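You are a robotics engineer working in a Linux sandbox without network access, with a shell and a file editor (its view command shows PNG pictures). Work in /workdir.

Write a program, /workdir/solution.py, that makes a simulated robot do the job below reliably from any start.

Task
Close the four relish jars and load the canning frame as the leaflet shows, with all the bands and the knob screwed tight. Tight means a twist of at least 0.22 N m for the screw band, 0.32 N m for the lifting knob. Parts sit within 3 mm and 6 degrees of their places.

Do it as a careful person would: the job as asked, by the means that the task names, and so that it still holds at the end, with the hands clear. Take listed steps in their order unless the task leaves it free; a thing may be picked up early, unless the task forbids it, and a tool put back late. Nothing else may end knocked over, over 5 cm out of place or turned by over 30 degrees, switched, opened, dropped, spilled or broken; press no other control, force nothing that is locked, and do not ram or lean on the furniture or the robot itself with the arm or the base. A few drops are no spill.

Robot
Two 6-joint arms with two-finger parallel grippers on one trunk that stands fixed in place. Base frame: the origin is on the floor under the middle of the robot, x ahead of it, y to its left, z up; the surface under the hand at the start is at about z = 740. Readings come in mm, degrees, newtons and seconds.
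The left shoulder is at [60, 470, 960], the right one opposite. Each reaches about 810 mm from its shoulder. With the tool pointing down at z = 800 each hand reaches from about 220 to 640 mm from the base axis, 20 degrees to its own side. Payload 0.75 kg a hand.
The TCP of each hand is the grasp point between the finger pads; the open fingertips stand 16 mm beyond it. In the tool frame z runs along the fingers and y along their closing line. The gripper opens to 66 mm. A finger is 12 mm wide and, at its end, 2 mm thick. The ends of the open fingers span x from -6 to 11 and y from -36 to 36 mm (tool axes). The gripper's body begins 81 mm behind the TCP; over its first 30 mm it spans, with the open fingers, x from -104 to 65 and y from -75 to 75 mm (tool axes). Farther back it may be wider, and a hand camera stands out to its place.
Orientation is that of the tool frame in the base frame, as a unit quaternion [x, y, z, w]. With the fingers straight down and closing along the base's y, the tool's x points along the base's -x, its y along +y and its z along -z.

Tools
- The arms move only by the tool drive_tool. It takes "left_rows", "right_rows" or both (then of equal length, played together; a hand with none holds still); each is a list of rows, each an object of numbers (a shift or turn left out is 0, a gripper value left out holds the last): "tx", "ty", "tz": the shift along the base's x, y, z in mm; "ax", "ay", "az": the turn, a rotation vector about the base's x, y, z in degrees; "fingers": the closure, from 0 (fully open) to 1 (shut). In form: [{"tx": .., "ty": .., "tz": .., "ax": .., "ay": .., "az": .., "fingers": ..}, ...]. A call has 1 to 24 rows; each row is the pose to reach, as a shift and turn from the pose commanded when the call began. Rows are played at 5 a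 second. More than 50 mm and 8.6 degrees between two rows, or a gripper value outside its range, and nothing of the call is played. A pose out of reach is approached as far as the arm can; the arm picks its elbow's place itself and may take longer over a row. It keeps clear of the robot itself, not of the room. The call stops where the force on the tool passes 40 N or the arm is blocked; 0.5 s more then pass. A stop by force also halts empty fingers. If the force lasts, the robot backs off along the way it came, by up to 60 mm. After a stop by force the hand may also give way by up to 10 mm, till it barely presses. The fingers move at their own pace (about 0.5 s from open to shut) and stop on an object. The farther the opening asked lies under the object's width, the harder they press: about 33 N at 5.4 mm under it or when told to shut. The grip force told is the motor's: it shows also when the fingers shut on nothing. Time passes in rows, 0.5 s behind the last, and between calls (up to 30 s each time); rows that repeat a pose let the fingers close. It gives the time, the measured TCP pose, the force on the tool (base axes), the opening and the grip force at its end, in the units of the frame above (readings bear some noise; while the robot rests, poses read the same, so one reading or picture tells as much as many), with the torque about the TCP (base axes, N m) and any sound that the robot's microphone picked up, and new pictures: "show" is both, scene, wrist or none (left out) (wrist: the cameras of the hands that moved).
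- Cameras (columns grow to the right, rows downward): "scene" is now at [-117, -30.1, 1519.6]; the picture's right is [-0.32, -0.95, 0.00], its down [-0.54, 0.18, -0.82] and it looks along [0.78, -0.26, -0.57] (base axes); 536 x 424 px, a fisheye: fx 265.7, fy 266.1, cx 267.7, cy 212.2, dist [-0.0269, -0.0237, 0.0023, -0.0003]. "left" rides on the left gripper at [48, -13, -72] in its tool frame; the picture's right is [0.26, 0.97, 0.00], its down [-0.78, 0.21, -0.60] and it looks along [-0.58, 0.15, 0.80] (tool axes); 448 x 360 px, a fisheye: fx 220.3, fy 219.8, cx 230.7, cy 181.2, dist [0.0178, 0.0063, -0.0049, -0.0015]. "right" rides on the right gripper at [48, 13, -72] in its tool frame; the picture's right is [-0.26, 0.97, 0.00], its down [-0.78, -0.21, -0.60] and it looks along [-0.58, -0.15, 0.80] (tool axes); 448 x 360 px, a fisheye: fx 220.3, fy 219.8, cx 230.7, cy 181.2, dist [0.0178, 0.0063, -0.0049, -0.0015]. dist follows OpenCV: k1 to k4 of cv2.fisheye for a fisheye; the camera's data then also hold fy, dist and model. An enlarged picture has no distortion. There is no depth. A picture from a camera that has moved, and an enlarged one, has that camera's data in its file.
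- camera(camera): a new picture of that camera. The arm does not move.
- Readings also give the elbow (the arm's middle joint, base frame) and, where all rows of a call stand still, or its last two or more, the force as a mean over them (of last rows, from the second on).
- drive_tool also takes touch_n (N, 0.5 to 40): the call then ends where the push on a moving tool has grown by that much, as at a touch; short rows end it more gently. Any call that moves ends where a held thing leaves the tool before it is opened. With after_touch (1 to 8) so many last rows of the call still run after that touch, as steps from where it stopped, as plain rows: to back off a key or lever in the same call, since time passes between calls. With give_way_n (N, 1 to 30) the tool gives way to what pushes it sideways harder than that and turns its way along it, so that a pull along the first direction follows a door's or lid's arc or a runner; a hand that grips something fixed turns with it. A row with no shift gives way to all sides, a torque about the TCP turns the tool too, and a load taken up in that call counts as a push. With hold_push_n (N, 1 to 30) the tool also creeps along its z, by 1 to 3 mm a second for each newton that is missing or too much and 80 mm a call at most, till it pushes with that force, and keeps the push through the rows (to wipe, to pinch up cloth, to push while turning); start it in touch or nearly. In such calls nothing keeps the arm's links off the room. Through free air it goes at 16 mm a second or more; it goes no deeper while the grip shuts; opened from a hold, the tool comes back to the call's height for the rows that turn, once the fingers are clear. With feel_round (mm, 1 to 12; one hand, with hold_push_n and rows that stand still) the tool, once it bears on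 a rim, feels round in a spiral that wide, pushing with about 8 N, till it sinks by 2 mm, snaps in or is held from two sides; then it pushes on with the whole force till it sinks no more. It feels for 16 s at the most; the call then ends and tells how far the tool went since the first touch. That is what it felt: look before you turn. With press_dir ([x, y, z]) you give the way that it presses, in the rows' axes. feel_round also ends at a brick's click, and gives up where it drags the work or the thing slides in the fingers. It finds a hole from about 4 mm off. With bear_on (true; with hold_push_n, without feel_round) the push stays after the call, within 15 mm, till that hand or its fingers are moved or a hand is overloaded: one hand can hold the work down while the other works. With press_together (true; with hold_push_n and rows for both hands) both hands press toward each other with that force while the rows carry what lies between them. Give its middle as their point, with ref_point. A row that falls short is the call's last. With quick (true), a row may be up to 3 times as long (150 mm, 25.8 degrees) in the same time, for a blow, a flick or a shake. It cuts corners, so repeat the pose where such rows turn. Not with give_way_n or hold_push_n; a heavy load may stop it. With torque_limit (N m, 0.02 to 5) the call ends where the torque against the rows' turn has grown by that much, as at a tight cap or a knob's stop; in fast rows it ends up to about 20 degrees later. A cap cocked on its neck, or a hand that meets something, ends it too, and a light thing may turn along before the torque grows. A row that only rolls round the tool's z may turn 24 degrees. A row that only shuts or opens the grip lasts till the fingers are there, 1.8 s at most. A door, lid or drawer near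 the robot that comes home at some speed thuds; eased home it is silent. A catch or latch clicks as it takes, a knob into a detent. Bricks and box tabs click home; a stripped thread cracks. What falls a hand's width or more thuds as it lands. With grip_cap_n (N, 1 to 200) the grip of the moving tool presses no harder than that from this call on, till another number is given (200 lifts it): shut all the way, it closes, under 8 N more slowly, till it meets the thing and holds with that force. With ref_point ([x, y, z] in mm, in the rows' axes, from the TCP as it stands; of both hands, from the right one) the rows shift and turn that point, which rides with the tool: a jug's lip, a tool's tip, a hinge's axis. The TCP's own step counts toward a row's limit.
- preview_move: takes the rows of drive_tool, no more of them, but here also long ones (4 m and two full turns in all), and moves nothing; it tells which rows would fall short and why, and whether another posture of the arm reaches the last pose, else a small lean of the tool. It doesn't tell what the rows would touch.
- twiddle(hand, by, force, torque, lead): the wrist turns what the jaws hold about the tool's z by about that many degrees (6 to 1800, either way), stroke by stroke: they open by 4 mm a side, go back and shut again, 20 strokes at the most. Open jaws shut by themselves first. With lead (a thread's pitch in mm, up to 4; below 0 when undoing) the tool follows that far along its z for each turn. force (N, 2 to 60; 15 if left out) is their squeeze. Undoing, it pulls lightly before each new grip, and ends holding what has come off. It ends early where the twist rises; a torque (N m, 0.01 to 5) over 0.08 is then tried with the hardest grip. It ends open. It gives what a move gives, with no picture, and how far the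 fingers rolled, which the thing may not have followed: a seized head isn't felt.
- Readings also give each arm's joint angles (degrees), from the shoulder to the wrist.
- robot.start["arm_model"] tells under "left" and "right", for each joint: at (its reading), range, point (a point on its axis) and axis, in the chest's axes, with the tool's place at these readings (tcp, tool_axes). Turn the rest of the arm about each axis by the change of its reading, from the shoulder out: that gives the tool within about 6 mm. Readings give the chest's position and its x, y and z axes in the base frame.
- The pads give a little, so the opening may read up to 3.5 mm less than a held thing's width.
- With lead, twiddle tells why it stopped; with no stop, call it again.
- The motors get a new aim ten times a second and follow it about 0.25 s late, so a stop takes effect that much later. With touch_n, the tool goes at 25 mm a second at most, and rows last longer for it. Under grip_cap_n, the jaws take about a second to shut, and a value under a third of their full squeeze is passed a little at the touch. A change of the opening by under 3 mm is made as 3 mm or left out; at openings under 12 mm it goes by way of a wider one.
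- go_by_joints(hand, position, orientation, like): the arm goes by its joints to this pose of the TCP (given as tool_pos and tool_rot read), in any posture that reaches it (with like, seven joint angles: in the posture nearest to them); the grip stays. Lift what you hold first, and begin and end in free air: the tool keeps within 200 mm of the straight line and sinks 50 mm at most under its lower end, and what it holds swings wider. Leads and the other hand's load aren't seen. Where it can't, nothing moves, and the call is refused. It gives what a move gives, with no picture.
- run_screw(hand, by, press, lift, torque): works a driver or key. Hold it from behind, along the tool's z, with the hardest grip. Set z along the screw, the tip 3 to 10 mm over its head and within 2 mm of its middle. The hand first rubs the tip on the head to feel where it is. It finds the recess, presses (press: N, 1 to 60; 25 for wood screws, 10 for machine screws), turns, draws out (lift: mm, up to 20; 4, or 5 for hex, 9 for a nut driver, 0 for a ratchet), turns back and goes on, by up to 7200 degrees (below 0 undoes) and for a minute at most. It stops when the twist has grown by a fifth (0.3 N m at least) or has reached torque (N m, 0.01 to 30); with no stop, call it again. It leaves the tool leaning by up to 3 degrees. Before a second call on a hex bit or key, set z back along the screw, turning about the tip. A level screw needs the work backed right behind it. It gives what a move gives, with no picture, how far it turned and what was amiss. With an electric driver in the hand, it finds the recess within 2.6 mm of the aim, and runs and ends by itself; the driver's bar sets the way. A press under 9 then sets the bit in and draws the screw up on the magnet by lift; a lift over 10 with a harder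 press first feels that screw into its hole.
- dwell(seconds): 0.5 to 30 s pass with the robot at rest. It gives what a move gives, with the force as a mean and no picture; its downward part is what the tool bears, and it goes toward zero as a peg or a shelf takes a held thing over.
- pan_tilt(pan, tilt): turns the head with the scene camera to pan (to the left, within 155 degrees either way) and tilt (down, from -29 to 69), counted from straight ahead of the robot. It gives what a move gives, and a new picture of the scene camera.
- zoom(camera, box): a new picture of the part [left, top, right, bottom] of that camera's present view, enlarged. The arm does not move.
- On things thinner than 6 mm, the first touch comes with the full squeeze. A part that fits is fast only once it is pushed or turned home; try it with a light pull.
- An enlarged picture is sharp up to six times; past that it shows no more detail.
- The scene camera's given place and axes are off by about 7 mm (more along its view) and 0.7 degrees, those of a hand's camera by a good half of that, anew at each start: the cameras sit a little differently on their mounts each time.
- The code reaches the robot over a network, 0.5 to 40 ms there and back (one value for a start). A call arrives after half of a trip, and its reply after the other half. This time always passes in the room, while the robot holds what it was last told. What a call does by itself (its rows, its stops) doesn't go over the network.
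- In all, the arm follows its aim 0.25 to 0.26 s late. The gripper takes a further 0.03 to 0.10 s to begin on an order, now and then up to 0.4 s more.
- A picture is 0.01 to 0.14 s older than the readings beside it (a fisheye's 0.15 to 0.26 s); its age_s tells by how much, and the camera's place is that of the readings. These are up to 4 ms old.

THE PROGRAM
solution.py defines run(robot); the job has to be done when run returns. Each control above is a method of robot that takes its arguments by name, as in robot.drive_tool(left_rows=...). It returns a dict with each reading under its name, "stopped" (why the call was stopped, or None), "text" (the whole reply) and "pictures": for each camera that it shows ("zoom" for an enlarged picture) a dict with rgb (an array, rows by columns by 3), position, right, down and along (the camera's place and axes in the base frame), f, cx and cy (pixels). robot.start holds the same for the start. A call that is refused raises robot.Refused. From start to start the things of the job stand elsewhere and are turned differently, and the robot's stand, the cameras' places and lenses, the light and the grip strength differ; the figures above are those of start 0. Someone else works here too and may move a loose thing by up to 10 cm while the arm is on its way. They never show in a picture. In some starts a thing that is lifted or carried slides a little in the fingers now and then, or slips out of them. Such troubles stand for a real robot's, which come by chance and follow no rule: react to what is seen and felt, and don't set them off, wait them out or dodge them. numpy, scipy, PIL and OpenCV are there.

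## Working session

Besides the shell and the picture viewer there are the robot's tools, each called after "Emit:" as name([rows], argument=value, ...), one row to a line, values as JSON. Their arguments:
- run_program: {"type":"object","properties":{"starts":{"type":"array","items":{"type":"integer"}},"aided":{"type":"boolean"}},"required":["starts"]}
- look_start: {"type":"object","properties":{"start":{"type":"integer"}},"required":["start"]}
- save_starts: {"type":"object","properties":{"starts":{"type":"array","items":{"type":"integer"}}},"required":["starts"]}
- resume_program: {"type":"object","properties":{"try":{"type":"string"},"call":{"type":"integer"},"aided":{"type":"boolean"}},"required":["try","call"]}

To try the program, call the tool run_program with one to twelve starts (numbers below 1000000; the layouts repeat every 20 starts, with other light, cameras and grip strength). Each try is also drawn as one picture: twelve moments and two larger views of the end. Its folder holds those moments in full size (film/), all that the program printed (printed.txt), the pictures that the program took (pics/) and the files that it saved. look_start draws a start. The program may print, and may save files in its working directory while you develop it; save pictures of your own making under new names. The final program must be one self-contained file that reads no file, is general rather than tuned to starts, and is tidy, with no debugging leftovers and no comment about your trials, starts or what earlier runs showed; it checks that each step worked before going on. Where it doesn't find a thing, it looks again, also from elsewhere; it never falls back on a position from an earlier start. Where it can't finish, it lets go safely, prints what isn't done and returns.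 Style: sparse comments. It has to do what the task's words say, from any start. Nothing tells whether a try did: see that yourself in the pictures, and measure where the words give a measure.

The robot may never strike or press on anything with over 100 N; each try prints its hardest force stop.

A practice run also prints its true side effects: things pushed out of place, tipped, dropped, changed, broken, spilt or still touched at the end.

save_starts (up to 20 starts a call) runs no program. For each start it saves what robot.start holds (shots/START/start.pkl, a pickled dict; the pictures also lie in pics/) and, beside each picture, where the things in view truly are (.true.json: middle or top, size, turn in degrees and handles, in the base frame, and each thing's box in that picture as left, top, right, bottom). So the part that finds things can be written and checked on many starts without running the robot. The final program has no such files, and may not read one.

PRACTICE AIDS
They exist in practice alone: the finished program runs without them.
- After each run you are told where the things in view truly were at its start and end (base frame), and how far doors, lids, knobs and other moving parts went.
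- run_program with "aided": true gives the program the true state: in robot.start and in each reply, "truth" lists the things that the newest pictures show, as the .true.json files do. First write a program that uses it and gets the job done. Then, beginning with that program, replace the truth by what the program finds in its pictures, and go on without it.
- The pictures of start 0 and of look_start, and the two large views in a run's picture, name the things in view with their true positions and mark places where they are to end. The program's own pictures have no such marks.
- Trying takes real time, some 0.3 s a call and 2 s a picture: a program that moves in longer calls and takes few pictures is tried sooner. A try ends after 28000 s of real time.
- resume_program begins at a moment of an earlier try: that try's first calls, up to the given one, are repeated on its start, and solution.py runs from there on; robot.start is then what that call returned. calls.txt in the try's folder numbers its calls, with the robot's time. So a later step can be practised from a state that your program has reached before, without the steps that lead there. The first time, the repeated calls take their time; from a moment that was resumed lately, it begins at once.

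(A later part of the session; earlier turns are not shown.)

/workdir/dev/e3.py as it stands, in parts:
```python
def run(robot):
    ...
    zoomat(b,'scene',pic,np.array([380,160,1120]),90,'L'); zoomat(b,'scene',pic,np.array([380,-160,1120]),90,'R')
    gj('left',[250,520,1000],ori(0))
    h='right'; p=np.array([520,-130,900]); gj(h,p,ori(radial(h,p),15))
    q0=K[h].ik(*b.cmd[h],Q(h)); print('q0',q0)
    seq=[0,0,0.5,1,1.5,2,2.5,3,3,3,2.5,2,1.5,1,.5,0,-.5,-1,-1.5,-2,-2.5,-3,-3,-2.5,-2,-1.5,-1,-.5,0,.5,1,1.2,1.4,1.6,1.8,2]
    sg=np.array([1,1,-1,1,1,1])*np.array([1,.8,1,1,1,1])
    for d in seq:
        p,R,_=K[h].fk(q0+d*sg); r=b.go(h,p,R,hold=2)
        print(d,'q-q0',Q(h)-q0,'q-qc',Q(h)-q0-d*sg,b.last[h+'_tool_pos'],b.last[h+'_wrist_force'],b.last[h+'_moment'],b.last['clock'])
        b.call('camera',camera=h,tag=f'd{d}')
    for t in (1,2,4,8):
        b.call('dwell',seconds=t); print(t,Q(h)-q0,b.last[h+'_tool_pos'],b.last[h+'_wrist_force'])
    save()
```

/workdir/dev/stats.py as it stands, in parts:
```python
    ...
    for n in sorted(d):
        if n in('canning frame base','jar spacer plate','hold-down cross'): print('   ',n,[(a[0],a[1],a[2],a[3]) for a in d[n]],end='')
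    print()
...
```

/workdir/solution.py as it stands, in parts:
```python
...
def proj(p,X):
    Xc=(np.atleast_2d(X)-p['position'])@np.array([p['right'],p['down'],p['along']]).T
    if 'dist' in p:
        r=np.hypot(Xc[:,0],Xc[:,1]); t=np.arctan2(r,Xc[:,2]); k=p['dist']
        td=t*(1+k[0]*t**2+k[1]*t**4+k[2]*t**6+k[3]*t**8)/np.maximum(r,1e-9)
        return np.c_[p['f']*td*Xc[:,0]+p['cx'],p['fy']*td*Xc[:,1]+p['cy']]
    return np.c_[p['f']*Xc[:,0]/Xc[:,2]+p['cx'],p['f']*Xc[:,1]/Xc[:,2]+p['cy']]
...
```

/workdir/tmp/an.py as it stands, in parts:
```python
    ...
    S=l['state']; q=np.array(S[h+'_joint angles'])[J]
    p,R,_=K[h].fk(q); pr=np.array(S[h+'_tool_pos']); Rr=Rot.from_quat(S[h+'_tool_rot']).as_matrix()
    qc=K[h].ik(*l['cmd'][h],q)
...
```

View /workdir/tmp/a.png

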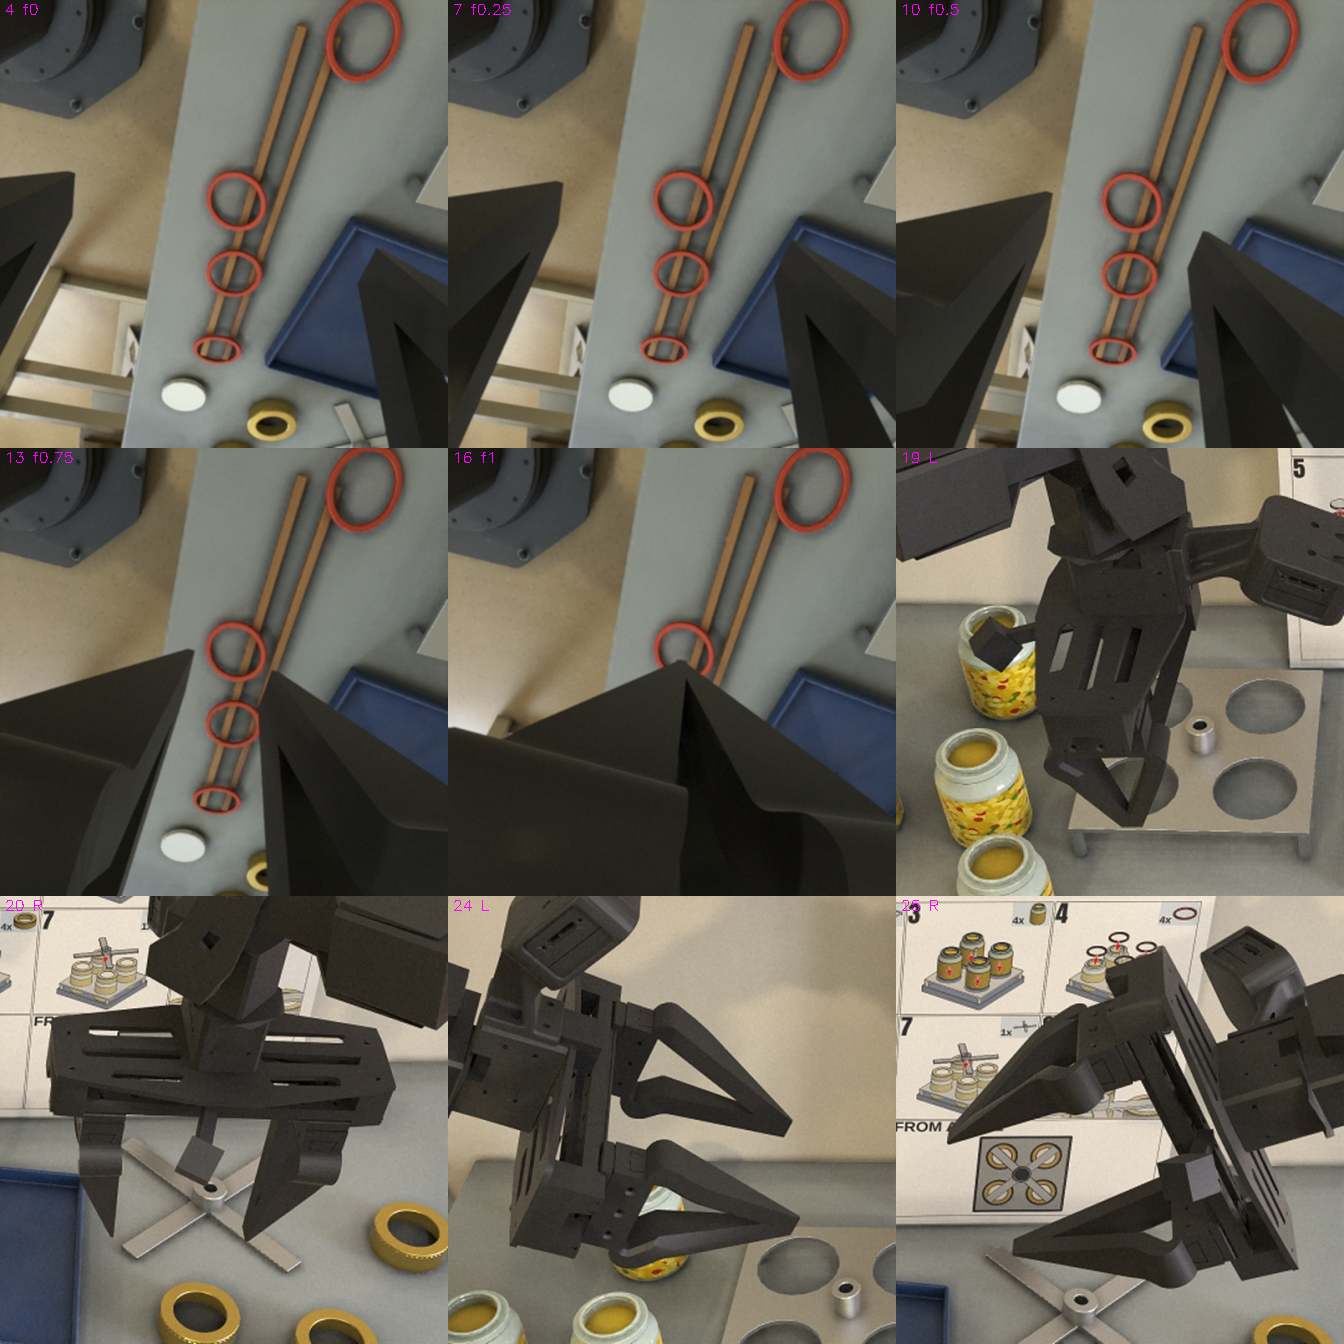

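```bash
cd /workdir
mkdir -p src; cat > src/a_geom.py <<'E'
import cv2
import numpy as np
from scipy.spatial.transform import Rotation

TABLE = 740.0
UP = np.array([0.0, 0.0, 1.0])


# ---------------------------------------------------------------- geometry

def rot(vector):
    return Rotation.from_rotvec(np.radians(vector)).as_matrix()


def rotvec(R):
    return np.degrees(Rotation.from_matrix(R).as_rotvec())


def frame(p=(0, 0, 0), R=None):
    T = np.eye(4)
    T[:3, 3] = p
    if R is not None:
        T[:3, :3] = R
    return T


def standing(x, y, z=TABLE, yaw=0.0):
    return frame((x, y, z), rot((0, 0, yaw)))


def inv(T):
    return frame(-T[:3, :3].T @ T[:3, 3], T[:3, :3].T)


def apply(T, P):
    return np.asarray(P, float) @ T[:3, :3].T + T[:3, 3]


def unit(v):
    return v / np.maximum(np.linalg.norm(v, axis=-1, keepdims=True), 1e-9)


def norm(v):
    return float(np.linalg.norm(v))


def nudged(T, step):
    """The frame shifted (mm) and turned about its origin (degrees), in outer axes."""
    return frame(T[:3, 3] + step[:3], rot(step[3:]) @ T[:3, :3])


def offset(T, origin):
    return np.r_[T[:3, 3] - origin[:3, 3], rotvec(T[:3, :3] @ origin[:3, :3].T)]


def yaw_of(T):
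    return float(np.degrees(np.arctan2(T[1, 0] - T[0, 1], T[0, 0] + T[1, 1])))


def lean_of(T):
    return float(np.degrees(np.arccos(np.clip(T[2, 2], -1, 1))))


def wrap(angle, period=360.0):
    return (angle + period / 2) % period - period / 2


def bearing(v):
    return float(np.degrees(np.arctan2(v[1], v[0])))


def heading(angle):
    return np.array([np.cos(np.radians(angle)), np.sin(np.radians(angle)), 0.0])

E
cat > src/b_shapes.py <<'E'

# ---------------------------------------------------------------- the parts' shapes

GROUND, METAL, BLUE, GLASS, YELLOW, RED, WHITE, GOLD, BLACK, SHADE = range(10)
COLOURS = np.array([(1, 1, 1), (1.2, 1.1, 1.08), (.35, .48, .8), (1.12, 1.25, 1.18), (1.35, 1.1, .3),
                    (1.35, .45, .35), (1.9, 1.8, 1.7), (1.15, .88, .35), (.33, .3, .3), (.5, .5, .48)])


def circle(r, z, x=0.0, y=0.0, n=72):
    a = (np.arange(n) + .5) * 2 * np.pi / n
    c, s = np.cos(a), np.sin(a)
    return np.c_[x + r * c, y + r * s, np.full(n, z)], np.c_[-s, c, 0 * a]


def segment(a, b, n):
    a, b = np.array(a, float), np.array(b, float)
    return a + np.outer((np.arange(n) + .5) / n, b - a), np.tile(unit(b - a), (n, 1))


def flanks(eye, r, z0, z1, n):
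    """The two outlines of an upright cylinder as seen from the eye."""
    spread = np.degrees(np.arccos(min(1.0, r / max(norm(eye[:2]), 1e-6))))
    sides = [r * heading(bearing(eye) + s * spread) for s in (-1, 1)]
    return [segment(p + z0 * UP, p + z1 * UP, n) for p in sides]


def fourfold(curves):
    turns = [rot((0, 0, 90 * k)).T for k in range(4)]
    return [(P @ R, D @ R) for R in turns for P, D in curves]


class Shape:
    """Edges and materials of a part; its origin is the middle of its underside."""
    GRAIN = 0.2

    def __init__(self, radius, height, sections, curves, cylinders=(), solid=None):
        self.radius, self.height, self.cylinders, self.solid = radius, height, cylinders, solid
        self.curves = curves
        self.grid = np.zeros((int(height / self.GRAIN) + 3, int(radius / self.GRAIN) + 3), np.uint8)
        for material, outline in sections:
            if len(outline) == 4 and np.isscalar(outline[0]):
                r0, r1, z0, z1 = outline
                outline = [(r0, z0), (r1, z0), (r1, z1), (r0, z1)]
            corners = np.round((np.array(outline) / self.GRAIN + (0, 1)) * 16).astype(np.int32)
            cv2.fillPoly(self.grid, [corners], material, shift=4)

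    def edges(self, eye):
        curves = self.curves + [c for wall in self.cylinders for c in flanks(eye, *wall)]
        return np.vstack([c[0] for c in curves]), np.vstack([c[1] for c in curves])

    def material(self, P):
        rows = np.clip(P[..., 2] / self.GRAIN + 1.5, 0, self.grid.shape[0] - 1).astype(int)
        cols = np.minimum(np.hypot(P[..., 0], P[..., 1]) / self.GRAIN + .5, self.grid.shape[1] - 1).astype(int)
        found = self.grid[rows, cols]
        if self.solid:
            found = np.maximum(found, self.solid(np.abs(P[..., 0]), np.abs(P[..., 1]), P[..., 2]))
        return found

E
cat > dev/dims.py <<'E'
def mk(name,d):
    g=type('D',(),d)
    if name=='ring': return Shape(24,4,[(RED,(g.ri,g.ro,0,g.h))],[circle(r,z) for r in(g.ri,g.ro) for z in(g.c,g.h-g.c)])
    if name=='lid': return Shape(24,12,[(WHITE,[(0,0),(16,0),(16,g.z0),(g.r,g.z0),(g.r,g.z1),(g.r-.7,12),(0,12)])],[circle(g.r,g.z0),circle(g.r,g.z1)],[(g.r,g.z0,g.z1,2)])
    if name=='band': return Shape(28,19,[(GOLD,[(24,0),(g.r,0),(g.r,g.z1),(g.r-.5,19),(g.ri,19),(g.ri,g.zi),(24,g.zi)]),(SHADE,(0,23.8,0,.5))],[circle(g.r,g.z0),circle(g.r,g.z1),circle(g.ri,g.z2),circle(g.ri,g.zi)],[(g.r,0,g.z1,8)])
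    if name=='jar': return Shape(29,75,[(GLASS,[(0,0),(g.r,0),(g.r,g.zs),(g.rn,g.zn),(g.rn,g.zt),(g.rl,g.zt),(g.rl,75),(g.ri,75),(g.ri,50),(0,50)]),
        (YELLOW,(g.r-1,g.r,g.z0,g.zl)),(SHADE,(g.ri,g.ri+.6,g.zf,74.4)),(YELLOW,(0,g.ri+.7,40,g.zf))],
        [circle(g.r,g.z0),circle(g.r,g.zl),circle(g.r,g.zs),circle(g.rn,g.zt),circle(g.ri,g.zm),circle(g.rf,g.zf),circle(g.rl,g.zm)],[(g.r,g.z0+2,g.zl,14),(g.rn,g.zn,g.zt,3)])
    if name=='knob': return Shape(20,30,[(BLACK,[(0,0),(g.rs,0),(g.rs,g.z0),(g.r,g.z0),(g.r,g.z1),(g.rt,g.h),(0,g.h)])],[circle(g.rs,0,n=40),circle(g.r,g.z0),circle(g.r,g.z1),circle(g.rt,g.h)],[(g.r,g.z0,g.z1,5),(g.rs,0,g.z0,4)])
    if name=='base':
        sol=lambda x,y,z: BLUE*((np.maximum(x,y)<g.a)&(z>0)&(z<g.h)&((z<4)|(np.maximum(x,y)>g.a-3)))
        return Shape(121,118,[(METAL,(0,g.r,4,g.zt))],fourfold([segment((g.a,-g.a,z),(g.a,g.a,z),24) for z in(g.z0,g.h)]+[segment((g.a,g.a,0),(g.a,g.a,g.h),3)])+[circle(g.r,g.zt,n=16)],[(g.r,10,g.zt-10,24)],sol)
    if name=='plate':
        sol=lambda x,y,z: METAL*((np.maximum(x,y)<g.a)&(z>g.h-g.t)&(z<g.h)&(np.hypot(x-g.p,y-g.p)>g.rh)&(np.hypot(x,y)>g.rb))
        return Shape(115,50,[(METAL,(g.rb,g.r,g.h,g.H)),(SHADE,(0,g.rb,g.h,g.H-2))],fourfold([segment((g.a,-g.a,z),(g.a,g.a,z),24) for z in(g.h-g.t,g.h)]+[circle(g.rh,z,g.p,g.p,36) for z in (g.h-g.t,g.h)])+[circle(g.rb,g.H-.3,n=30),circle(g.r,g.H-.3,n=30)],[(g.r,g.h,g.H,6)],sol)
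    if name=='cross':
        sol=lambda x,y,z: METAL*((np.maximum(x,y)<g.l)&(np.minimum(x,y)<g.w)&(z>0)&(z<g.t)&(np.hypot(x,y)>g.rb))
        return Shape(90,18,[(METAL,(g.rb,g.r,0,g.H)),(SHADE,(0,g.rb,0,g.H-2))],fourfold([segment((14,s*g.w,z),(g.l,s*g.w,z),14) for z in(0,g.t) for s in(-1,1)]+[segment((g.l,-g.w,z),(g.l,g.w,z),4) for z in(0,g.t)])+[circle(g.rb,g.H-.3,n=30),circle(g.r,g.H-.3,n=30)],[(g.r,g.t,g.H,6)],sol)
DIM=dict(ring=dict(ri=20,ro=23.5,h=4,c=.2),lid=dict(r=23.5,z0=7,z1=11.3),band=dict(r=27,ri=18,z0=0,z1=18.5,z2=18.7,zi=16),
 jar=dict(r=28,zs=55,rn=23.5,zn=65,zt=72,rl=19.3,ri=17,z0=3,zl=52,zf=62,zm=74.5,rf=17.5),knob=dict(rs=9,z0=10,r=17,z1=21,rt=14,h=24),
 base=dict(a=85,h=14,z0=0,r=4.2,zt=117),plate=dict(a=81,h=30,t=2,p=42,rh=29.5,rb=4.7,r=9.5,H=50),cross=dict(l=84,w=7,t=2.5,rb=4.8,r=11.5,H=18))
E
cat > src/c_vision.py <<'E'

# ---------------------------------------------------------------- fitting shapes to pictures

class Part:
    def __init__(self, kind, pose, shape=None):
        self.kind, self.pose = kind, pose
        self.shape = shape or SHAPES[kind]

    @property
    def at(self):
        return self.pose[:3, 3]


class View:
    """A picture, scaled so that the table is neutral grey, and the camera's pose."""

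    def __init__(self, picture, grey=(1.0, 1.0, 1.0)):
        self.rgb = cv2.GaussianBlur(picture["rgb"].astype(np.float32), (0, 0), .7) / np.float32(grey)
        self.size = np.array(self.rgb.shape[1::-1])
        self.focal = np.array([picture["f"], picture.get("fy", picture["f"])])
        self.centre = np.array([picture["cx"], picture["cy"]])
        self.dist = picture.get("dist")
        axes = np.array([picture["right"], picture["down"], picture["along"]]).T
        self.pose = frame(picture["position"], Rotation.from_matrix(axes).as_matrix())
        self.clear = cv2.erode((picture["rgb"].max(2) > 6).astype(np.uint8), np.ones((5, 5), np.uint8),
                               borderValue=0)

    @property
    def eye(self):
        return self.pose[:3, 3]

    def pixels(self, P):
        P = (P - self.eye) @ self.pose[:3, :3]
        if self.dist is None:
            scale = 1 / np.maximum(P[..., 2], 1e-3)
        else:
            r = np.maximum(np.hypot(P[..., 0], P[..., 1]), 1e-6)
            t = np.minimum(np.arctan2(r, P[..., 2]), 1.5)
            scale = t * np.polyval(np.r_[self.dist[::-1], 1], t * t) / r
        return P[..., :2] * scale[..., None] * self.focal + self.centre

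    def sample(self, uv, image=None):
        uv = np.clip(uv, -9, 9999).astype(np.float32)
        return cv2.remap(self.rgb if image is None else image, uv[..., 0], uv[..., 1], cv2.INTER_LINEAR)

    def shows(self, uv):
        return self.sample(uv.reshape(-1, uv.shape[-2], 2), self.clear).reshape(uv.shape[:-1]) > 0


def first_hits(eye, P, parts):
    """Material, owner and depth beyond P of what the rays from the eye through P meet."""
    depths = np.r_[np.arange(-110, -14, 1.5), np.arange(-14, 14, .5), np.arange(14, 90, 1.5)]
    rays = unit(P - eye)
    material, owner, depth = np.zeros(len(P), int), np.full(len(P), -1), np.full(len(P), 1e3)
    for k, part in enumerate(parts):
        shape = part.shape
        to_middle = apply(part.pose, (0, 0, shape.height / 2)) - P
        reach = np.hypot(shape.radius, shape.height / 2)
        near = np.flatnonzero((np.linalg.norm(np.cross(to_middle, rays), axis=1) < reach)
                              & (np.abs(np.sum(to_middle * rays, 1)) < reach + 110))
        if not len(near):
            continue
        start, way = apply(inv(part.pose), P[near]), rays[near] @ part.pose[:3, :3]
        met = shape.material(start[:, None] + way[:, None] * depths[:, None])
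        first = (met > 0).argmax(1)
        met = met[np.arange(len(near)), first]
        nearer = (met > 0) & (depths[first] < depth[near])
        i = near[nearer]
        material[i], owner[i], depth[i] = met[nearer], k, depths[first][nearer]
    return material, owner, depth


class Outline:
    """The edge points of a part that a view should show, and the colour step at each."""

    def __init__(self, view, part, others=()):
        self.view, self.part = view, part
        parts = [part] + [p for p in others if p is not part]
        local, along = part.shape.edges(apply(inv(part.pose), view.eye))
        self.index = np.flatnonzero(view.shows(view.pixels(apply(part.pose, local))[None])[0])
        local, along = local[self.index], along[self.index]
        P = apply(part.pose, local)
        side = unit(np.cross(P - view.eye, along @ part.pose[:3, :3].T))
        (m0, o0, d0), (m1, o1, d1) = (first_hits(view.eye, P + s * .7 * side, parts) for s in (1, -1))
        own0, own1 = (o0 == 0) & (np.abs(d0) < 5), (o1 == 0) & (np.abs(d1) < 5)
        hidden = ((d0 < -1) & ~own0) | ((d1 < -1) & ~own1) | (np.minimum(d0, d1) < -4)
        keep = (own0 | own1) & ~hidden & (m0 != m1)
        step = (COLOURS[m0] - COLOURS[m1])[keep]
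        hue = step - step.mean(1, keepdims=True)
        tinted = np.linalg.norm(hue, axis=1) > .25
        step[tinted] = hue[tinted] + .15 * (step - hue)[tinted]
        self.cue = unit(step)
        self.either_way = (np.maximum(m0, m1)[keep] <= GLASS) & (m0[keep] != BLUE) & (m1[keep] != BLUE)
        self.cue[self.either_way] = 3 ** -.5
        self.index, self.local = self.index[keep], local[keep]
        self.along, self.side = along[keep], side[keep] @ part.pose[:3, :3]

    def __len__(self):
        return len(self.local)

    def project(self):
        pose, view = self.part.pose, self.view
        P = apply(pose, self.local)
        uv = view.pixels(P)
        slope = np.stack([view.pixels(P + .1 * e) - uv for e in np.eye(3)], 2) * 10
        tangent = unit(np.einsum("nij,nj->ni", slope, self.along @ pose[:3, :3].T))
        normal = tangent[:, ::-1] * (1, -1)
        gain = np.einsum("ni,nij->nj", normal, slope)
        sign = np.sign(np.sum(gain * (self.side @ pose[:3, :3].T), 1))[:, None]
        return P, uv, normal * sign, gain * sign

    def strength(self, ahead, behind):
        rise = np.sum((ahead - behind) * self.cue[:, None], 2) / ((ahead + behind).mean(2) / 2 + .25)
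        return np.where(self.either_way[:, None], np.abs(rise), rise)

    def measure(self, span):
        """For each point, how many pixels off its edge lies, and how distinct it is."""
        P, uv, normal, gain = self.project()
        steps = np.arange(-span - 2, span + 3.)
        spots = uv[:, None] + normal[:, None] * steps[:, None]
        colours, shown = self.view.sample(spots), self.view.shows(spots)
        rise = np.sum((colours[:, 2:] - colours[:, :-2]) * self.cue[:, None], 2)
        rise /= colours.mean((1, 2))[:, None] + .25
        rise = np.where(self.either_way[:, None], np.abs(rise), rise) * shown[:, 1:-1]
        peak = (rise[:, 1:-1] >= rise[:, :-2]) & (rise[:, 1:-1] > rise[:, 2:])
        best = (rise[:, 1:-1] * peak * np.exp(-.5 * (steps[2:-2] / span) ** 2)).argmax(1)
        n = np.arange(len(P))
        a, b, c = (rise[n, best + k] for k in range(3))
        off = steps[best + 2] + np.clip(.5 * (c - a) / np.maximum(2 * b - a - c, 1e-6), -.5, .5)
        return P, gain, off, np.clip(b * peak[n, best] / .08 - .25, 0, 1)

    def support(self):
        """The share of the points that lie on an edge of the right kind."""
        if len(self) < 8:
            return 0.0
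        _, _, off, clarity = self.measure(4)
        return float(np.mean(clarity * (np.abs(off) < 1.5)))

    def scores(self, shifts, width):
        """Edge evidence for the part moved by each of the shifts."""
        P, _, normal, _ = self.project()
        uv = self.view.pixels(P[:, None] + shifts)
        image = cv2.GaussianBlur(self.view.rgb, (0, 0), .6 * width)
        ahead, behind = (self.view.sample(uv + s * width * normal[:, None], image) for s in (1, -1))
        return np.mean(np.tanh(self.strength(ahead, behind) / .25) * self.view.shows(uv), 0)


def square_grid(half, step):
    ticks = np.arange(-half, half + step / 2, step)
    x, y = np.meshgrid(ticks, ticks)
    return np.c_[x.ravel(), y.ravel(), np.zeros(x.size)]


def seek(view, part, others, half):
    """The level shift, up to half either way, that lays the part best on the picture."""
    outline = Outline(view, part, others)
    if len(outline) < 8:
        return np.zeros(3), 0.0
    step = max(1.0, half / 14)
    shifts = square_grid(half, step)
    width = max(1.5, step * view.focal[0] / norm(part.at - view.eye))
    scores = outline.scores(shifts, width)
    return shifts[scores.argmax()], float(scores.max())


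def fit(view, loose, others=(), camera=None, spans=(8, 6, 4, 3, 2, 2)):
    """Moves parts, and the camera if it is given a prior, till their edges lie on the picture's.

    loose maps each part to its prior: (pose, spread of the six coordinates).
    Returns the outline of each part and the spread that is left."""
    parts = list(loose)
    priors = [loose[p] for p in parts] + ([camera] if camera else [])
    stiffness = np.concatenate([1 / np.square(np.array(s, float)) for _, s in priors])
    scene = parts + [p for p in others if p not in loose]
    outlines, hessian = {}, np.diag(stiffness)
    for turn, span in enumerate(spans):
        if turn in (0, len(spans) // 2):
            outlines = {p: Outline(view, p, scene) for p in parts}
        rows, offs, weights = [], [], []
        for k, part in enumerate(parts):
            if not len(outlines[part]):
                continue
            P, gain, off, clarity = outlines[part].measure(span)
            row = np.zeros((len(P), len(stiffness)))
            row[:, 6 * k:6 * k + 6] = np.c_[gain, np.radians(np.cross(P - part.at, gain))]
            if camera:
                row[:, -6:] = -np.c_[gain, np.radians(np.cross(P - view.eye, gain))]
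            rows.append(row), offs.append(off), weights.append(clarity)
        if not rows:
            break
        A, off, clarity = np.vstack(rows), np.concatenate(offs), np.concatenate(weights)
        poses = [p.pose for p in parts] + [view.pose]
        strayed = np.concatenate([offset(T, prior[0]) for T, prior in zip(poses, priors)])
        step = np.zeros(len(stiffness))
        for scale in np.array([.8, .5, .35, .3]) * span:
            w = clarity / (1 + ((off - A @ step) / scale) ** 2) ** 2 / max(1.0, span / 3) ** 2
            hessian = A.T @ (A * w[:, None]) + np.diag(stiffness)
            step = np.linalg.solve(hessian, A.T @ (w * off) - stiffness * strayed)
        for k, part in enumerate(parts):
            part.pose = nudged(part.pose, step[6 * k:6 * k + 6])
        if camera:
            view.pose = nudged(view.pose, step[-6:])
    return outlines, np.sqrt(np.diag(np.linalg.inv(hessian))).reshape(-1, 6)

E
cat > dev/util.py <<'E'
import pickle,sys,os,time
np.set_printoptions(precision=2,suppress=True,linewidth=200)
def draw(view,outlines,sc=1,text=''):
    im=np.clip(view.rgb*110,0,255).astype(np.uint8)[...,::-1].copy()
    im[view.clear==0]=im[view.clear==0]//2+np.uint8([40,0,40])
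    im=cv2.resize(im,None,fx=sc,fy=sc,interpolation=cv2.INTER_CUBIC)
    for o in outlines:
        if not len(o): continue
        P,uv,n,g=o.project(); _,_,off,cl=o.measure(4)
        for p,f,c in zip(uv,off,cl):
            col=(0,255,0) if abs(f)<1.5 and c>.3 else (255,0,255)
            cv2.circle(im,(int(((p[0]+.5)*sc-.5)*16),int(((p[1]+.5)*sc-.5)*16)),14,col,-1,cv2.LINE_AA,4)
    cv2.putText(im,text,(4,14),0,.5,(0,255,255),1)
    return im
def sheet(ims,n=4,name='tmp/a.png',size=None):
    if size: ims=[cv2.resize(i,None,fx=size/max(i.shape[:2]),fy=size/max(i.shape[:2]),interpolation=cv2.INTER_AREA) for i in ims]
    h=max(i.shape[0] for i in ims); w=max(i.shape[1] for i in ims)
    M=np.zeros((h*((len(ims)+n-1)//n),w*min(n,len(ims)),3),np.uint8)
    for k,i in enumerate(ims): M[k//n*h:k//n*h+i.shape[0],k%n*w:k%n*w+i.shape[1]]=i
    cv2.imwrite(name,M)
KIND={'canning frame base':'base','jar spacer plate':'plate','corn relish jar':'jar','sealing ring':'ring','jar lid':'lid','hold-down cross':'cross','screw band':'band','lifting knob':'knob'}
def truth_parts(T):
    out=[]
    for t in T:
        k=KIND[t['name']]; c=t['centre']
        z=c[2]-t['size'][2]/2
        if abs(z-740)<1: z=740
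        p=Part(k,standing(c[0],c[1],z,t['yaw']+(45 if k=='cross' else 0))); p.tilt=t['tilt']; out.append(p)
    return out
E
cat > tmp/d1.py <<'E'
for f in ('src/a_geom.py','src/b_shapes.py','dev/dims.py','src/c_vision.py','dev/util.py'): exec(open(f).read())
SHAPES={k:mk(k,d) for k,d in DIM.items()}
L=pickle.load(open('runs/005_start1/log.pkl','rb'))
ims=[]; V=[]
for i,l in enumerate(L):
    pic=l['rep'].get('pictures',{}).get('zoom')
    if pic is None or l['args']['camera']=='scene': continue
    kind={'post':'base'}.get(l['tag'],l['tag'])
    v=View(pic,(120,120,112))
    parts=truth_parts(l['rep']['truth'])
    if kind=='knob': parts=[Part('knob',standing(752,-400))]
    c=[p for p in parts if p.kind==kind]
    p=min(c,key=lambda p:norm(v.pixels(p.at+UP*p.shape.height*.7)-v.size/2))
    T0=v.pose.copy(); t=time.time()
    s,sc=seek(v,p,[],40 if kind=='knob' else 20); v.pose[:3,3]-=s
    for _ in range(2): o,sp=fit(v,{p:(p.pose.copy(),[.01]*6)},camera=(v.pose.copy(),[10,10,10,4,4,4]),spans=(16,12,8,6,4,3))
    print(i,kind,s,round(sc,2),offset(v.pose,T0),round(o[p].support(),2),round(time.time()-t,2))
    ims.append(draw(v,o.values(),text=str(i))); V.append((i,kind,v,p))
sheet(ims,5,size=400)
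pickle.dump([(i,k,v.pose,p.pose) for i,k,v,p in V],open('tmp/d1.pkl','wb'))
E
python3 tmp/d1.py
```

```text
22 plate [-2.86  2.86  0.  ] 0.5 [-3.44  4.93  2.11 -2.51 -1.55 -0.72] 0.82 0.17
25 plate [-4.29  2.86  0.  ] 0.65 [-4.98  6.13  5.58 -2.66 -1.63 -0.75] 0.64 0.04
28 plate [-8.57  4.29  0.  ] 0.39 [ 4.55 -0.48 -7.88 -3.21 -3.25 -0.17] 0.36 0.12
31 jar [-0.    5.71  0.  ] 0.72 [-5.27  2.39  1.67 -3.09 -1.4   1.03] 0.75 0.09
34 jar [-0.    2.86  0.  ] 0.7 [-4.52  2.82  1.52 -3.01 -1.45  0.64] 0.75 0.1
37 jar [-2.86  4.29  0.  ] 0.46 [-4.99  1.6   2.57 -2.51 -0.97  0.72] 0.81 0.09
40 jar [-20.     7.14   0.  ] 0.38 [ 28.89 -10.27 -12.16  -2.64  -2.5    0.34] 0.35 0.09
45 ring [-0.    5.71  0.  ] 0.76 [-3.98  2.74  3.46 -3.2  -0.56  0.62] 0.9 0.08
48 base [-0.   11.43  0.  ] 0.29 [-3.62  4.39 -0.22 -2.76 -1.01  0.15] 0.75 0.07
51 base [-12.86   8.57   0.  ] 0.51 [-6.97  7.07  7.15 -1.83 -0.59  0.61] 0.78 0.03
58 lid [-1.43 -4.29  0.  ] 0.99 [-0.73  1.4  -3.89  1.72 -1.64 -0.02] 0.96 0.04
61 lid [-4.29 -2.86  0.  ] 0.99 [ 1.76  1.36 -1.53  0.68 -0.81  0.04] 0.99 0.04
64 band [-2.86 -2.86  0.  ] 0.93 [-0.27  1.04 -2.66  0.91 -1.37 -0.36] 0.84 0.07
67 cross [-5.71 -2.86  0.  ] 0.74 [ 1.84  0.55 -0.6   0.77 -1.1  -0.59] 0.75 0.09
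70 cross [-2.86 -0.    0.  ] 0.79 [ 6.27  5.23 -3.97 -1.72  0.65 -1.06] 0.56 0.05
73 knob [-14.29  17.14   0.  ] 0.81 [ 17.19 -20.51   2.8    5.19   0.71  -1.01] 0.62 0.05
76 knob [-14.29  14.29   0.  ] 0.98 [  7.68 -13.16 -12.54   0.3   -5.59  -0.06] 0.79 0.05
81 base [-7.14 -7.14  0.  ] 0.51 [ 7.02  7.55  1.9   0.43  0.31 -1.05] 0.76 0.07
```

View /workdir/tmp/a.png

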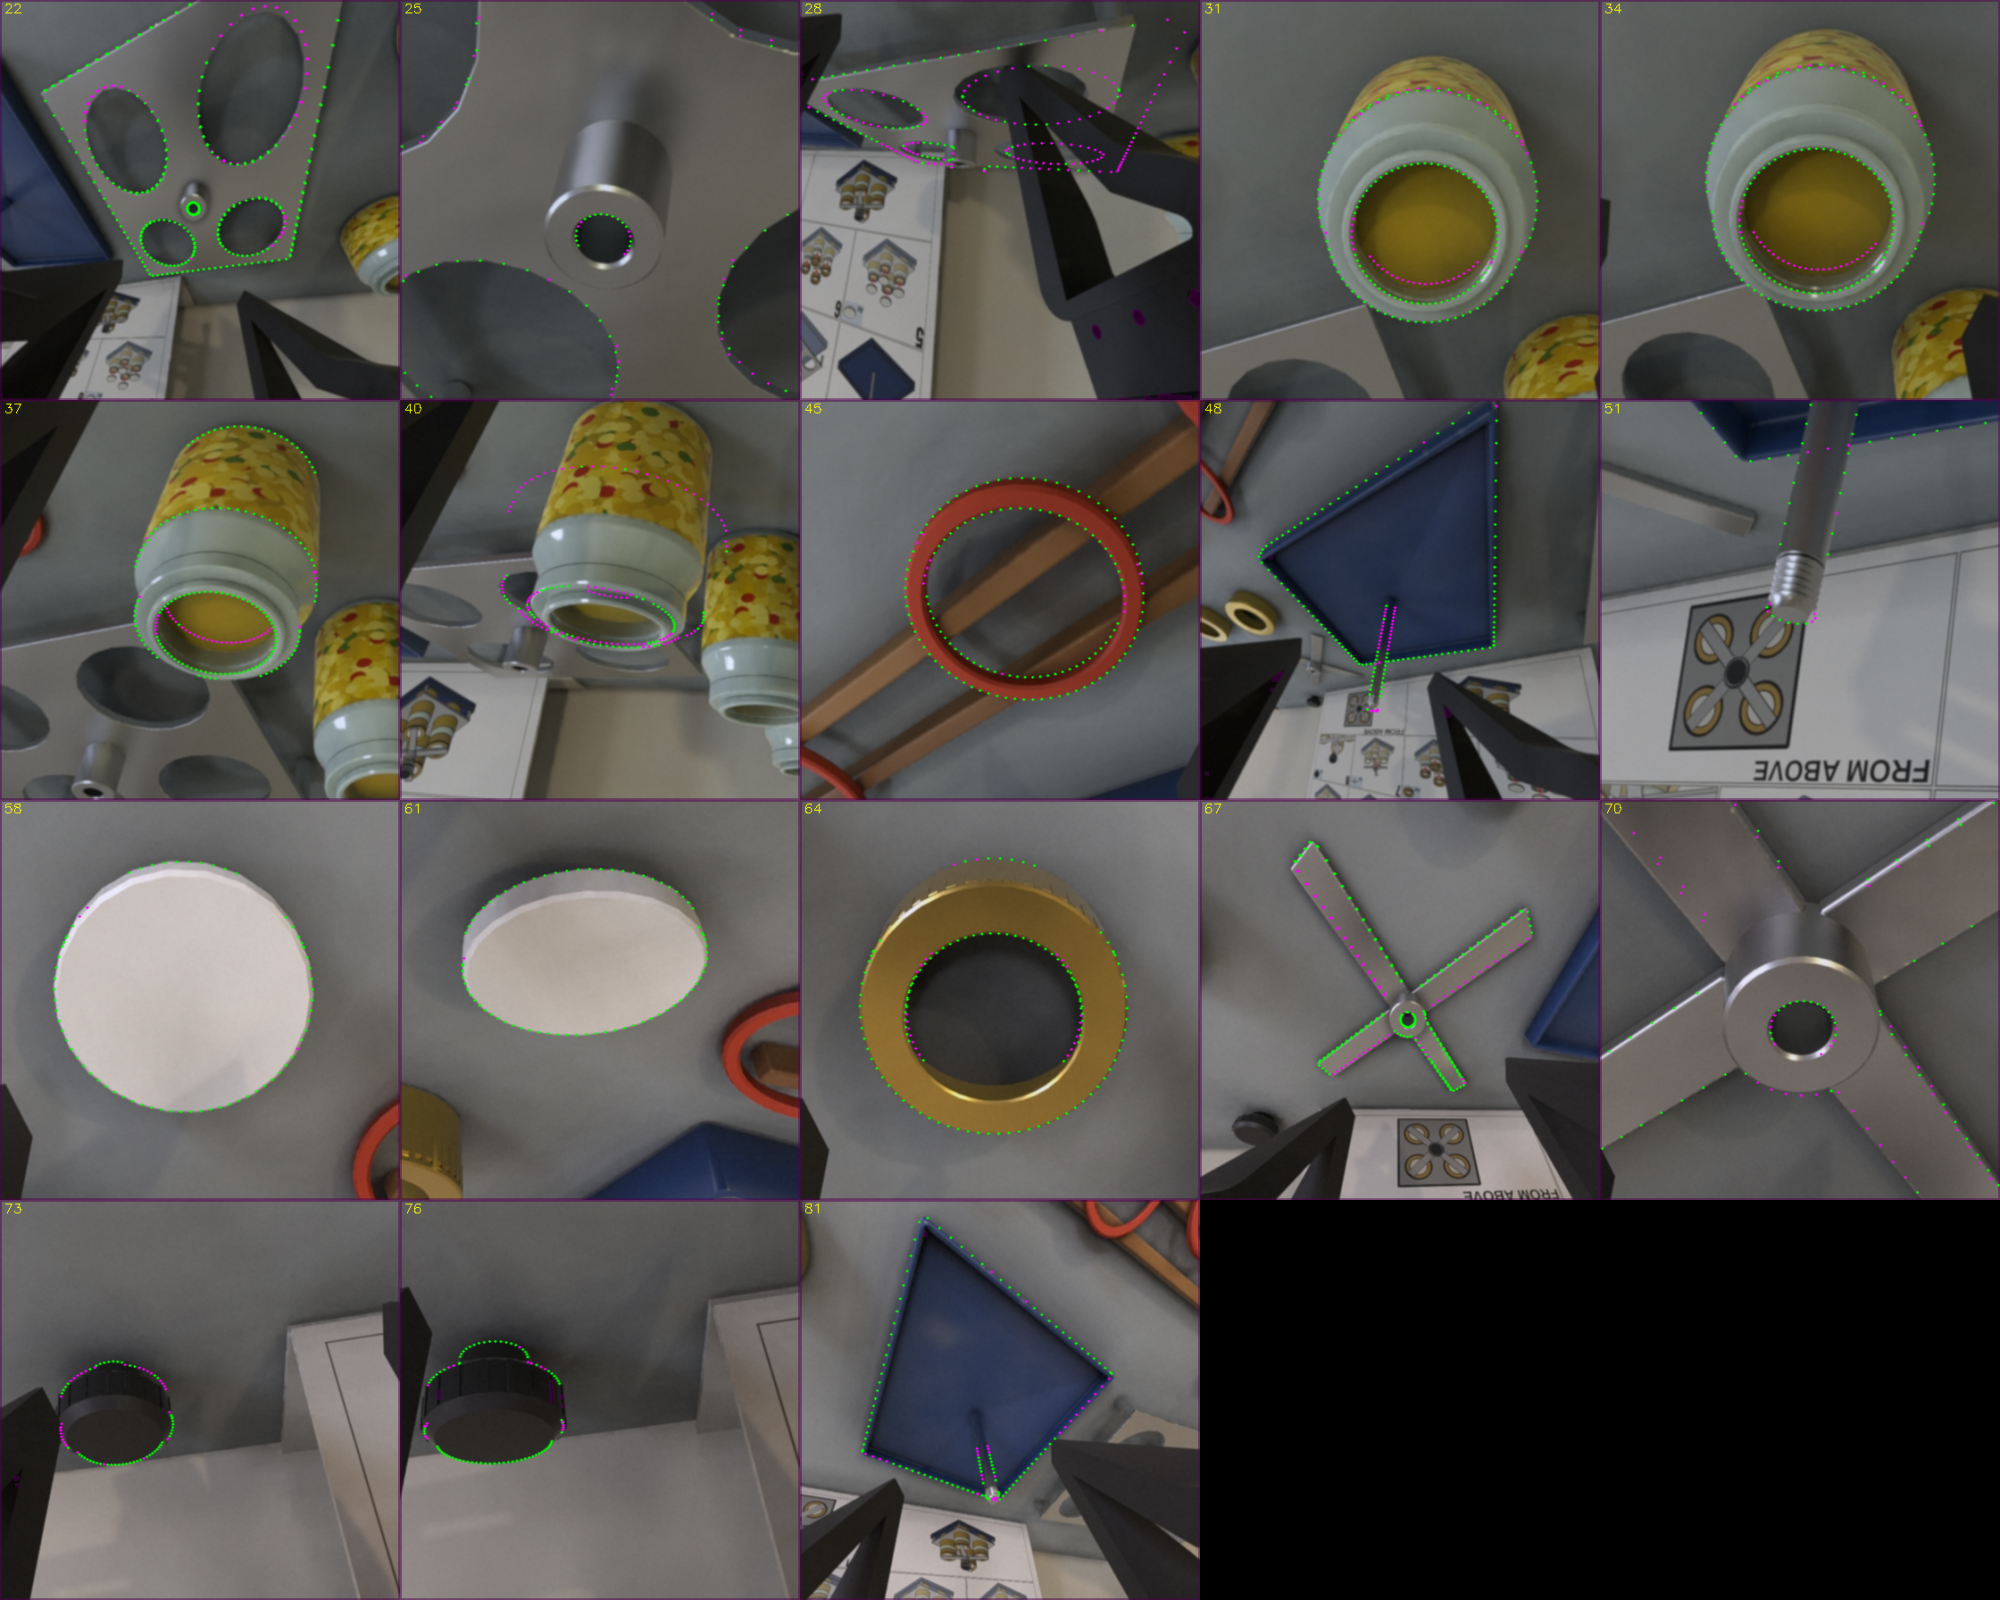

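```bash
cd /workdir; python3 - <<'E'
s=open('src/c_vision.py').read()
old=s[s.index("        (m0, o0, d0), (m1, o1, d1)"):s.index("        step = (COLOURS")]
new='''        (m0, o0, d0), (m1, o1, d1) = (first_hits(view.eye, P + s * .4 * side, parts) for s in (1, -1))
        keep = (np.where(d0 < d1, o0, o1) == 0) & (np.minimum(d0, d1) < 4) & (np.maximum(d0, d1) > -1) & (m0 != m1)
'''
s=s.replace(old,new)
s=s.replace("""        to_middle = apply(part.pose, (0, 0, shape.height / 2)) - P
        reach = np.hypot(shape.radius, shape.height / 2)
""","""        to_middle = apply(part.pose, (0, 0, shape.height / 2)) - P
        reach = np.hypot(shape.radius, shape.height / 2)
""")
open('src/c_vision.py','w').write(s)
s=open('src/b_shapes.py').read()
s=s.replace("self.solid(np.abs(P[..., 0]), np.abs(P[..., 1]), P[..., 2])","self.solid(P[..., 0], np.abs(P[..., 1]), P[..., 2])")
open('src/b_shapes.py','w').write(s)
s=open('dev/dims.py').read()
s=s.replace("np.maximum(x,y)","np.maximum(abs(x),y)").replace("np.minimum(x,y)","np.minimum(abs(x),y)").replace("np.hypot(x-g.p","np.hypot(abs(x)-g.p")
s=s.replace("DIM=dict(","""    if name=='finger':
        h=g.gap/2; zb=-20.
        tip=np.array([(g.x0,h+g.y0,16),(g.x1,h+g.y0,16),(g.x1,h+g.y1,16),(g.x0,h+g.y1,16)]); bs=np.array([(g.xa,h+g.ya,zb),(g.xb,h+g.ya,zb),(g.xc,h+g.yb,zb),(g.xa,h+g.yb,zb)])
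        cur=[]
        for m in ((1,1,1),(1,-1,1)):
            for i in range(4): cur+=[segment(tip[i]*m,bs[i]*m,20),segment(tip[i]*m,tip[(i+1)%4]*m,6 if i%2==0 else 1)]
        def sol(x,y,z):
            t=(16-z)/(16-zb); l=lambda a,b:a+(b-a)*t
            yy=(y-h-l(g.y0,g.ya))/(l(g.y1,g.yb)-l(g.y0,g.ya)+1e-9)
            return BLACK*((t>0)&(t<1.6)&(yy>0)&(yy<1)&(x>l(g.x0,g.xa))&(x<l(g.x1,g.xb+(g.xc-g.xb)*yy)))
        return Shape(80,1,[],cur,(),sol)
DIM=dict(finger=dict(gap=66,x0=-2,x1=8,y0=0,y1=2,xa=-17,xb=17,xc=17,ya=1,yb=13),""")
open('dev/dims.py','w').write(s)
E
cat > dev/load.py <<'E'
for f in ('src/a_geom.py','src/b_shapes.py','dev/dims.py','src/c_vision.py','dev/util.py'): exec(open(f).read())
SHAPES={k:mk(k,d) for k,d in DIM.items()}
def tool(S,h): return frame(S[h+'_tool_pos'],Rotation.from_quat(S[h+'_tool_rot']).as_matrix())
def bundle(kind,groups,free,spans=(6,4,3,3,2,2),dsig=2.):
    """groups: list of dict(views=[(view,part,extra)],sig=6 sigmas); the parts of a group share one nudge; dims are shared"""
    d=dict(DIM[kind]); d0=dict(d); acc=np.zeros((len(groups),6)); n=len(free)
    for span in spans:
        rows=[];offs=[];ws=[]
        for gi,g in enumerate(groups):
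            for v,p,ex in g['views']:
                p.shape=mk(kind,{**d,**ex}); o=Outline(v,p,g.get('others',()))
                if len(o)<5: continue
                P,gain,off,cl=o.measure(span); row=np.zeros((len(P),n+6*len(groups)))
                eye=apply(inv(p.pose),v.eye)
                for j,k in enumerate(free):
                    Q=mk(kind,{**d,**ex,k:d[k]+.05}).edges(eye)[0][o.index]
                    row[:,j]=np.sum(gain*((Q-o.local)@p.pose[:3,:3].T),1)/.05
                piv=v.eye if g.get('ateye') else p.at
                row[:,n+6*gi:n+6*gi+6]=np.c_[gain,np.radians(np.cross(P-piv,gain))]
                rows.append(row);offs.append(off);ws.append(cl)
        A=np.vstack(rows);off=np.concatenate(offs);cl=np.concatenate(ws)
        st=np.r_[np.full(n,1/dsig**2),np.concatenate([1/np.square(np.array(g['sig'],float)) for g in groups])]
        x=np.r_[[d[k]-d0[k] for k in free],acc.ravel()]; step=np.zeros(len(st))
        for sc in np.array([.8,.5,.4,.3])*span:
            w=cl/(1+((off-A@step)/sc)**2)**2; H=A.T@(A*w[:,None])+np.diag(st); step=np.linalg.solve(H,A.T@(w*off)-st*x)
        for j,k in enumerate(free): d[k]+=step[j]
        for gi,g in enumerate(groups):
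            s=step[n+6*gi:n+6*gi+6]; acc[gi]+=s
            for v,p,ex in g['views']:
                piv=v.eye.copy() if g.get('ateye') else p.at.copy()
                p.pose=frame(piv+s[:3])@frame(R=rot(s[3:]))@frame(-piv)@p.pose
    sd=np.sqrt(np.diag(np.linalg.inv(H)))
    print(kind,{k:(round(float(d[k]),2),round(float(sd[j]),2)) for j,k in enumerate(free)},'rms',np.sqrt(np.sum(w*(off-A@step)**2)/w.sum()).round(2))
    DIM[kind]=d
    return acc
E
cat > tmp/d2.py <<'E'
exec(open('dev/load.py').read())
def fv(pic,S,h):
    v=View(pic,(120,120,112)); v.pose=inv(tool(S,h))@v.pose
    gap=S[h+'_finger_gap']; return v,Part('finger',np.eye(4),mk('finger',{**DIM['finger'],'gap':gap})),{'gap':gap}
L=pickle.load(open('runs/007_start1/log.pkl','rb'))
G=[]; sig=[2.5]*3+[.25]*3
Z=[fv(list(l['rep']['pictures'].values())[0],l['state'],'left') for l in L if l['tag'].startswith('f')]
G.append(dict(views=Z,sig=sig,ateye=1))
for s in range(20):
    st=pickle.load(open(f'shots/{s}/start.pkl','rb'))
    for h in('left','right'): G.append(dict(views=[fv(st['pictures'][h],st,h)],sig=sig,ateye=1))
for g in G:
    v,p,_=g['views'][0]; s,sc=seek(v,p,[],8)
    for v,p,_ in g['views']: p.pose[:3,3]+=s
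for it in range(3): acc=bundle('finger',G,['x0','x1','y0','y1','xa','xb','xc','ya','yb'],spans=(10,8,6,4,3,2) if it<2 else (3,2,2),dsig=3)
off=np.array([g['views'][0][1].at for g in G]); print(off[:5],off[1::2].mean(0),off[2::2].mean(0),off[1:].std(0))
ims=[draw(v,[Outline(v,p)]) for v,p,_ in Z[1::2]+Z[:1]+[g['views'][0] for g in G[1:7]]]
sheet(ims,4)
E
python3 tmp/d2.py
```

```text
finger {'x0': (-2.11, 0.39), 'x1': (8.33, 0.38), 'y0': (-0.07, 0.04), 'y1': (-0.08, 0.04), 'xa': (-13.88, 0.41), 'xb': (19.39, 0.38), 'xc': (15.92, 0.39), 'ya': (2.96, 0.09), 'yb': (14.4, 0.27)} rms 0.25
finger {'x0': (-2.02, 0.39), 'x1': (8.47, 0.38), 'y0': (0.03, 0.04), 'y1': (0.0, 0.05), 'xa': (-13.55, 0.41), 'xb': (19.12, 0.38), 'xc': (16.18, 0.38), 'ya': (2.93, 0.08), 'yb': (14.0, 0.24)} rms 0.22
finger {'x0': (-1.96, 0.39), 'x1': (8.5, 0.38), 'y0': (0.01, 0.04), 'y1': (-0.01, 0.04), 'xa': (-13.46, 0.41), 'xb': (19.12, 0.38), 'xc': (16.25, 0.38), 'ya': (2.88, 0.08), 'yb': (13.88, 0.24)} rms 0.21
[[-0.84 -0.14  1.94]
 [-0.91  0.03  4.12]
 [ 2.44 -3.04  3.16]
 [-0.89 -1.25  1.86]
 [ 6.02  6.03 -5.14]] [-0.26 -0.34  0.65] [1.73 0.13 0.04] [3.41 2.19 3.91]
```

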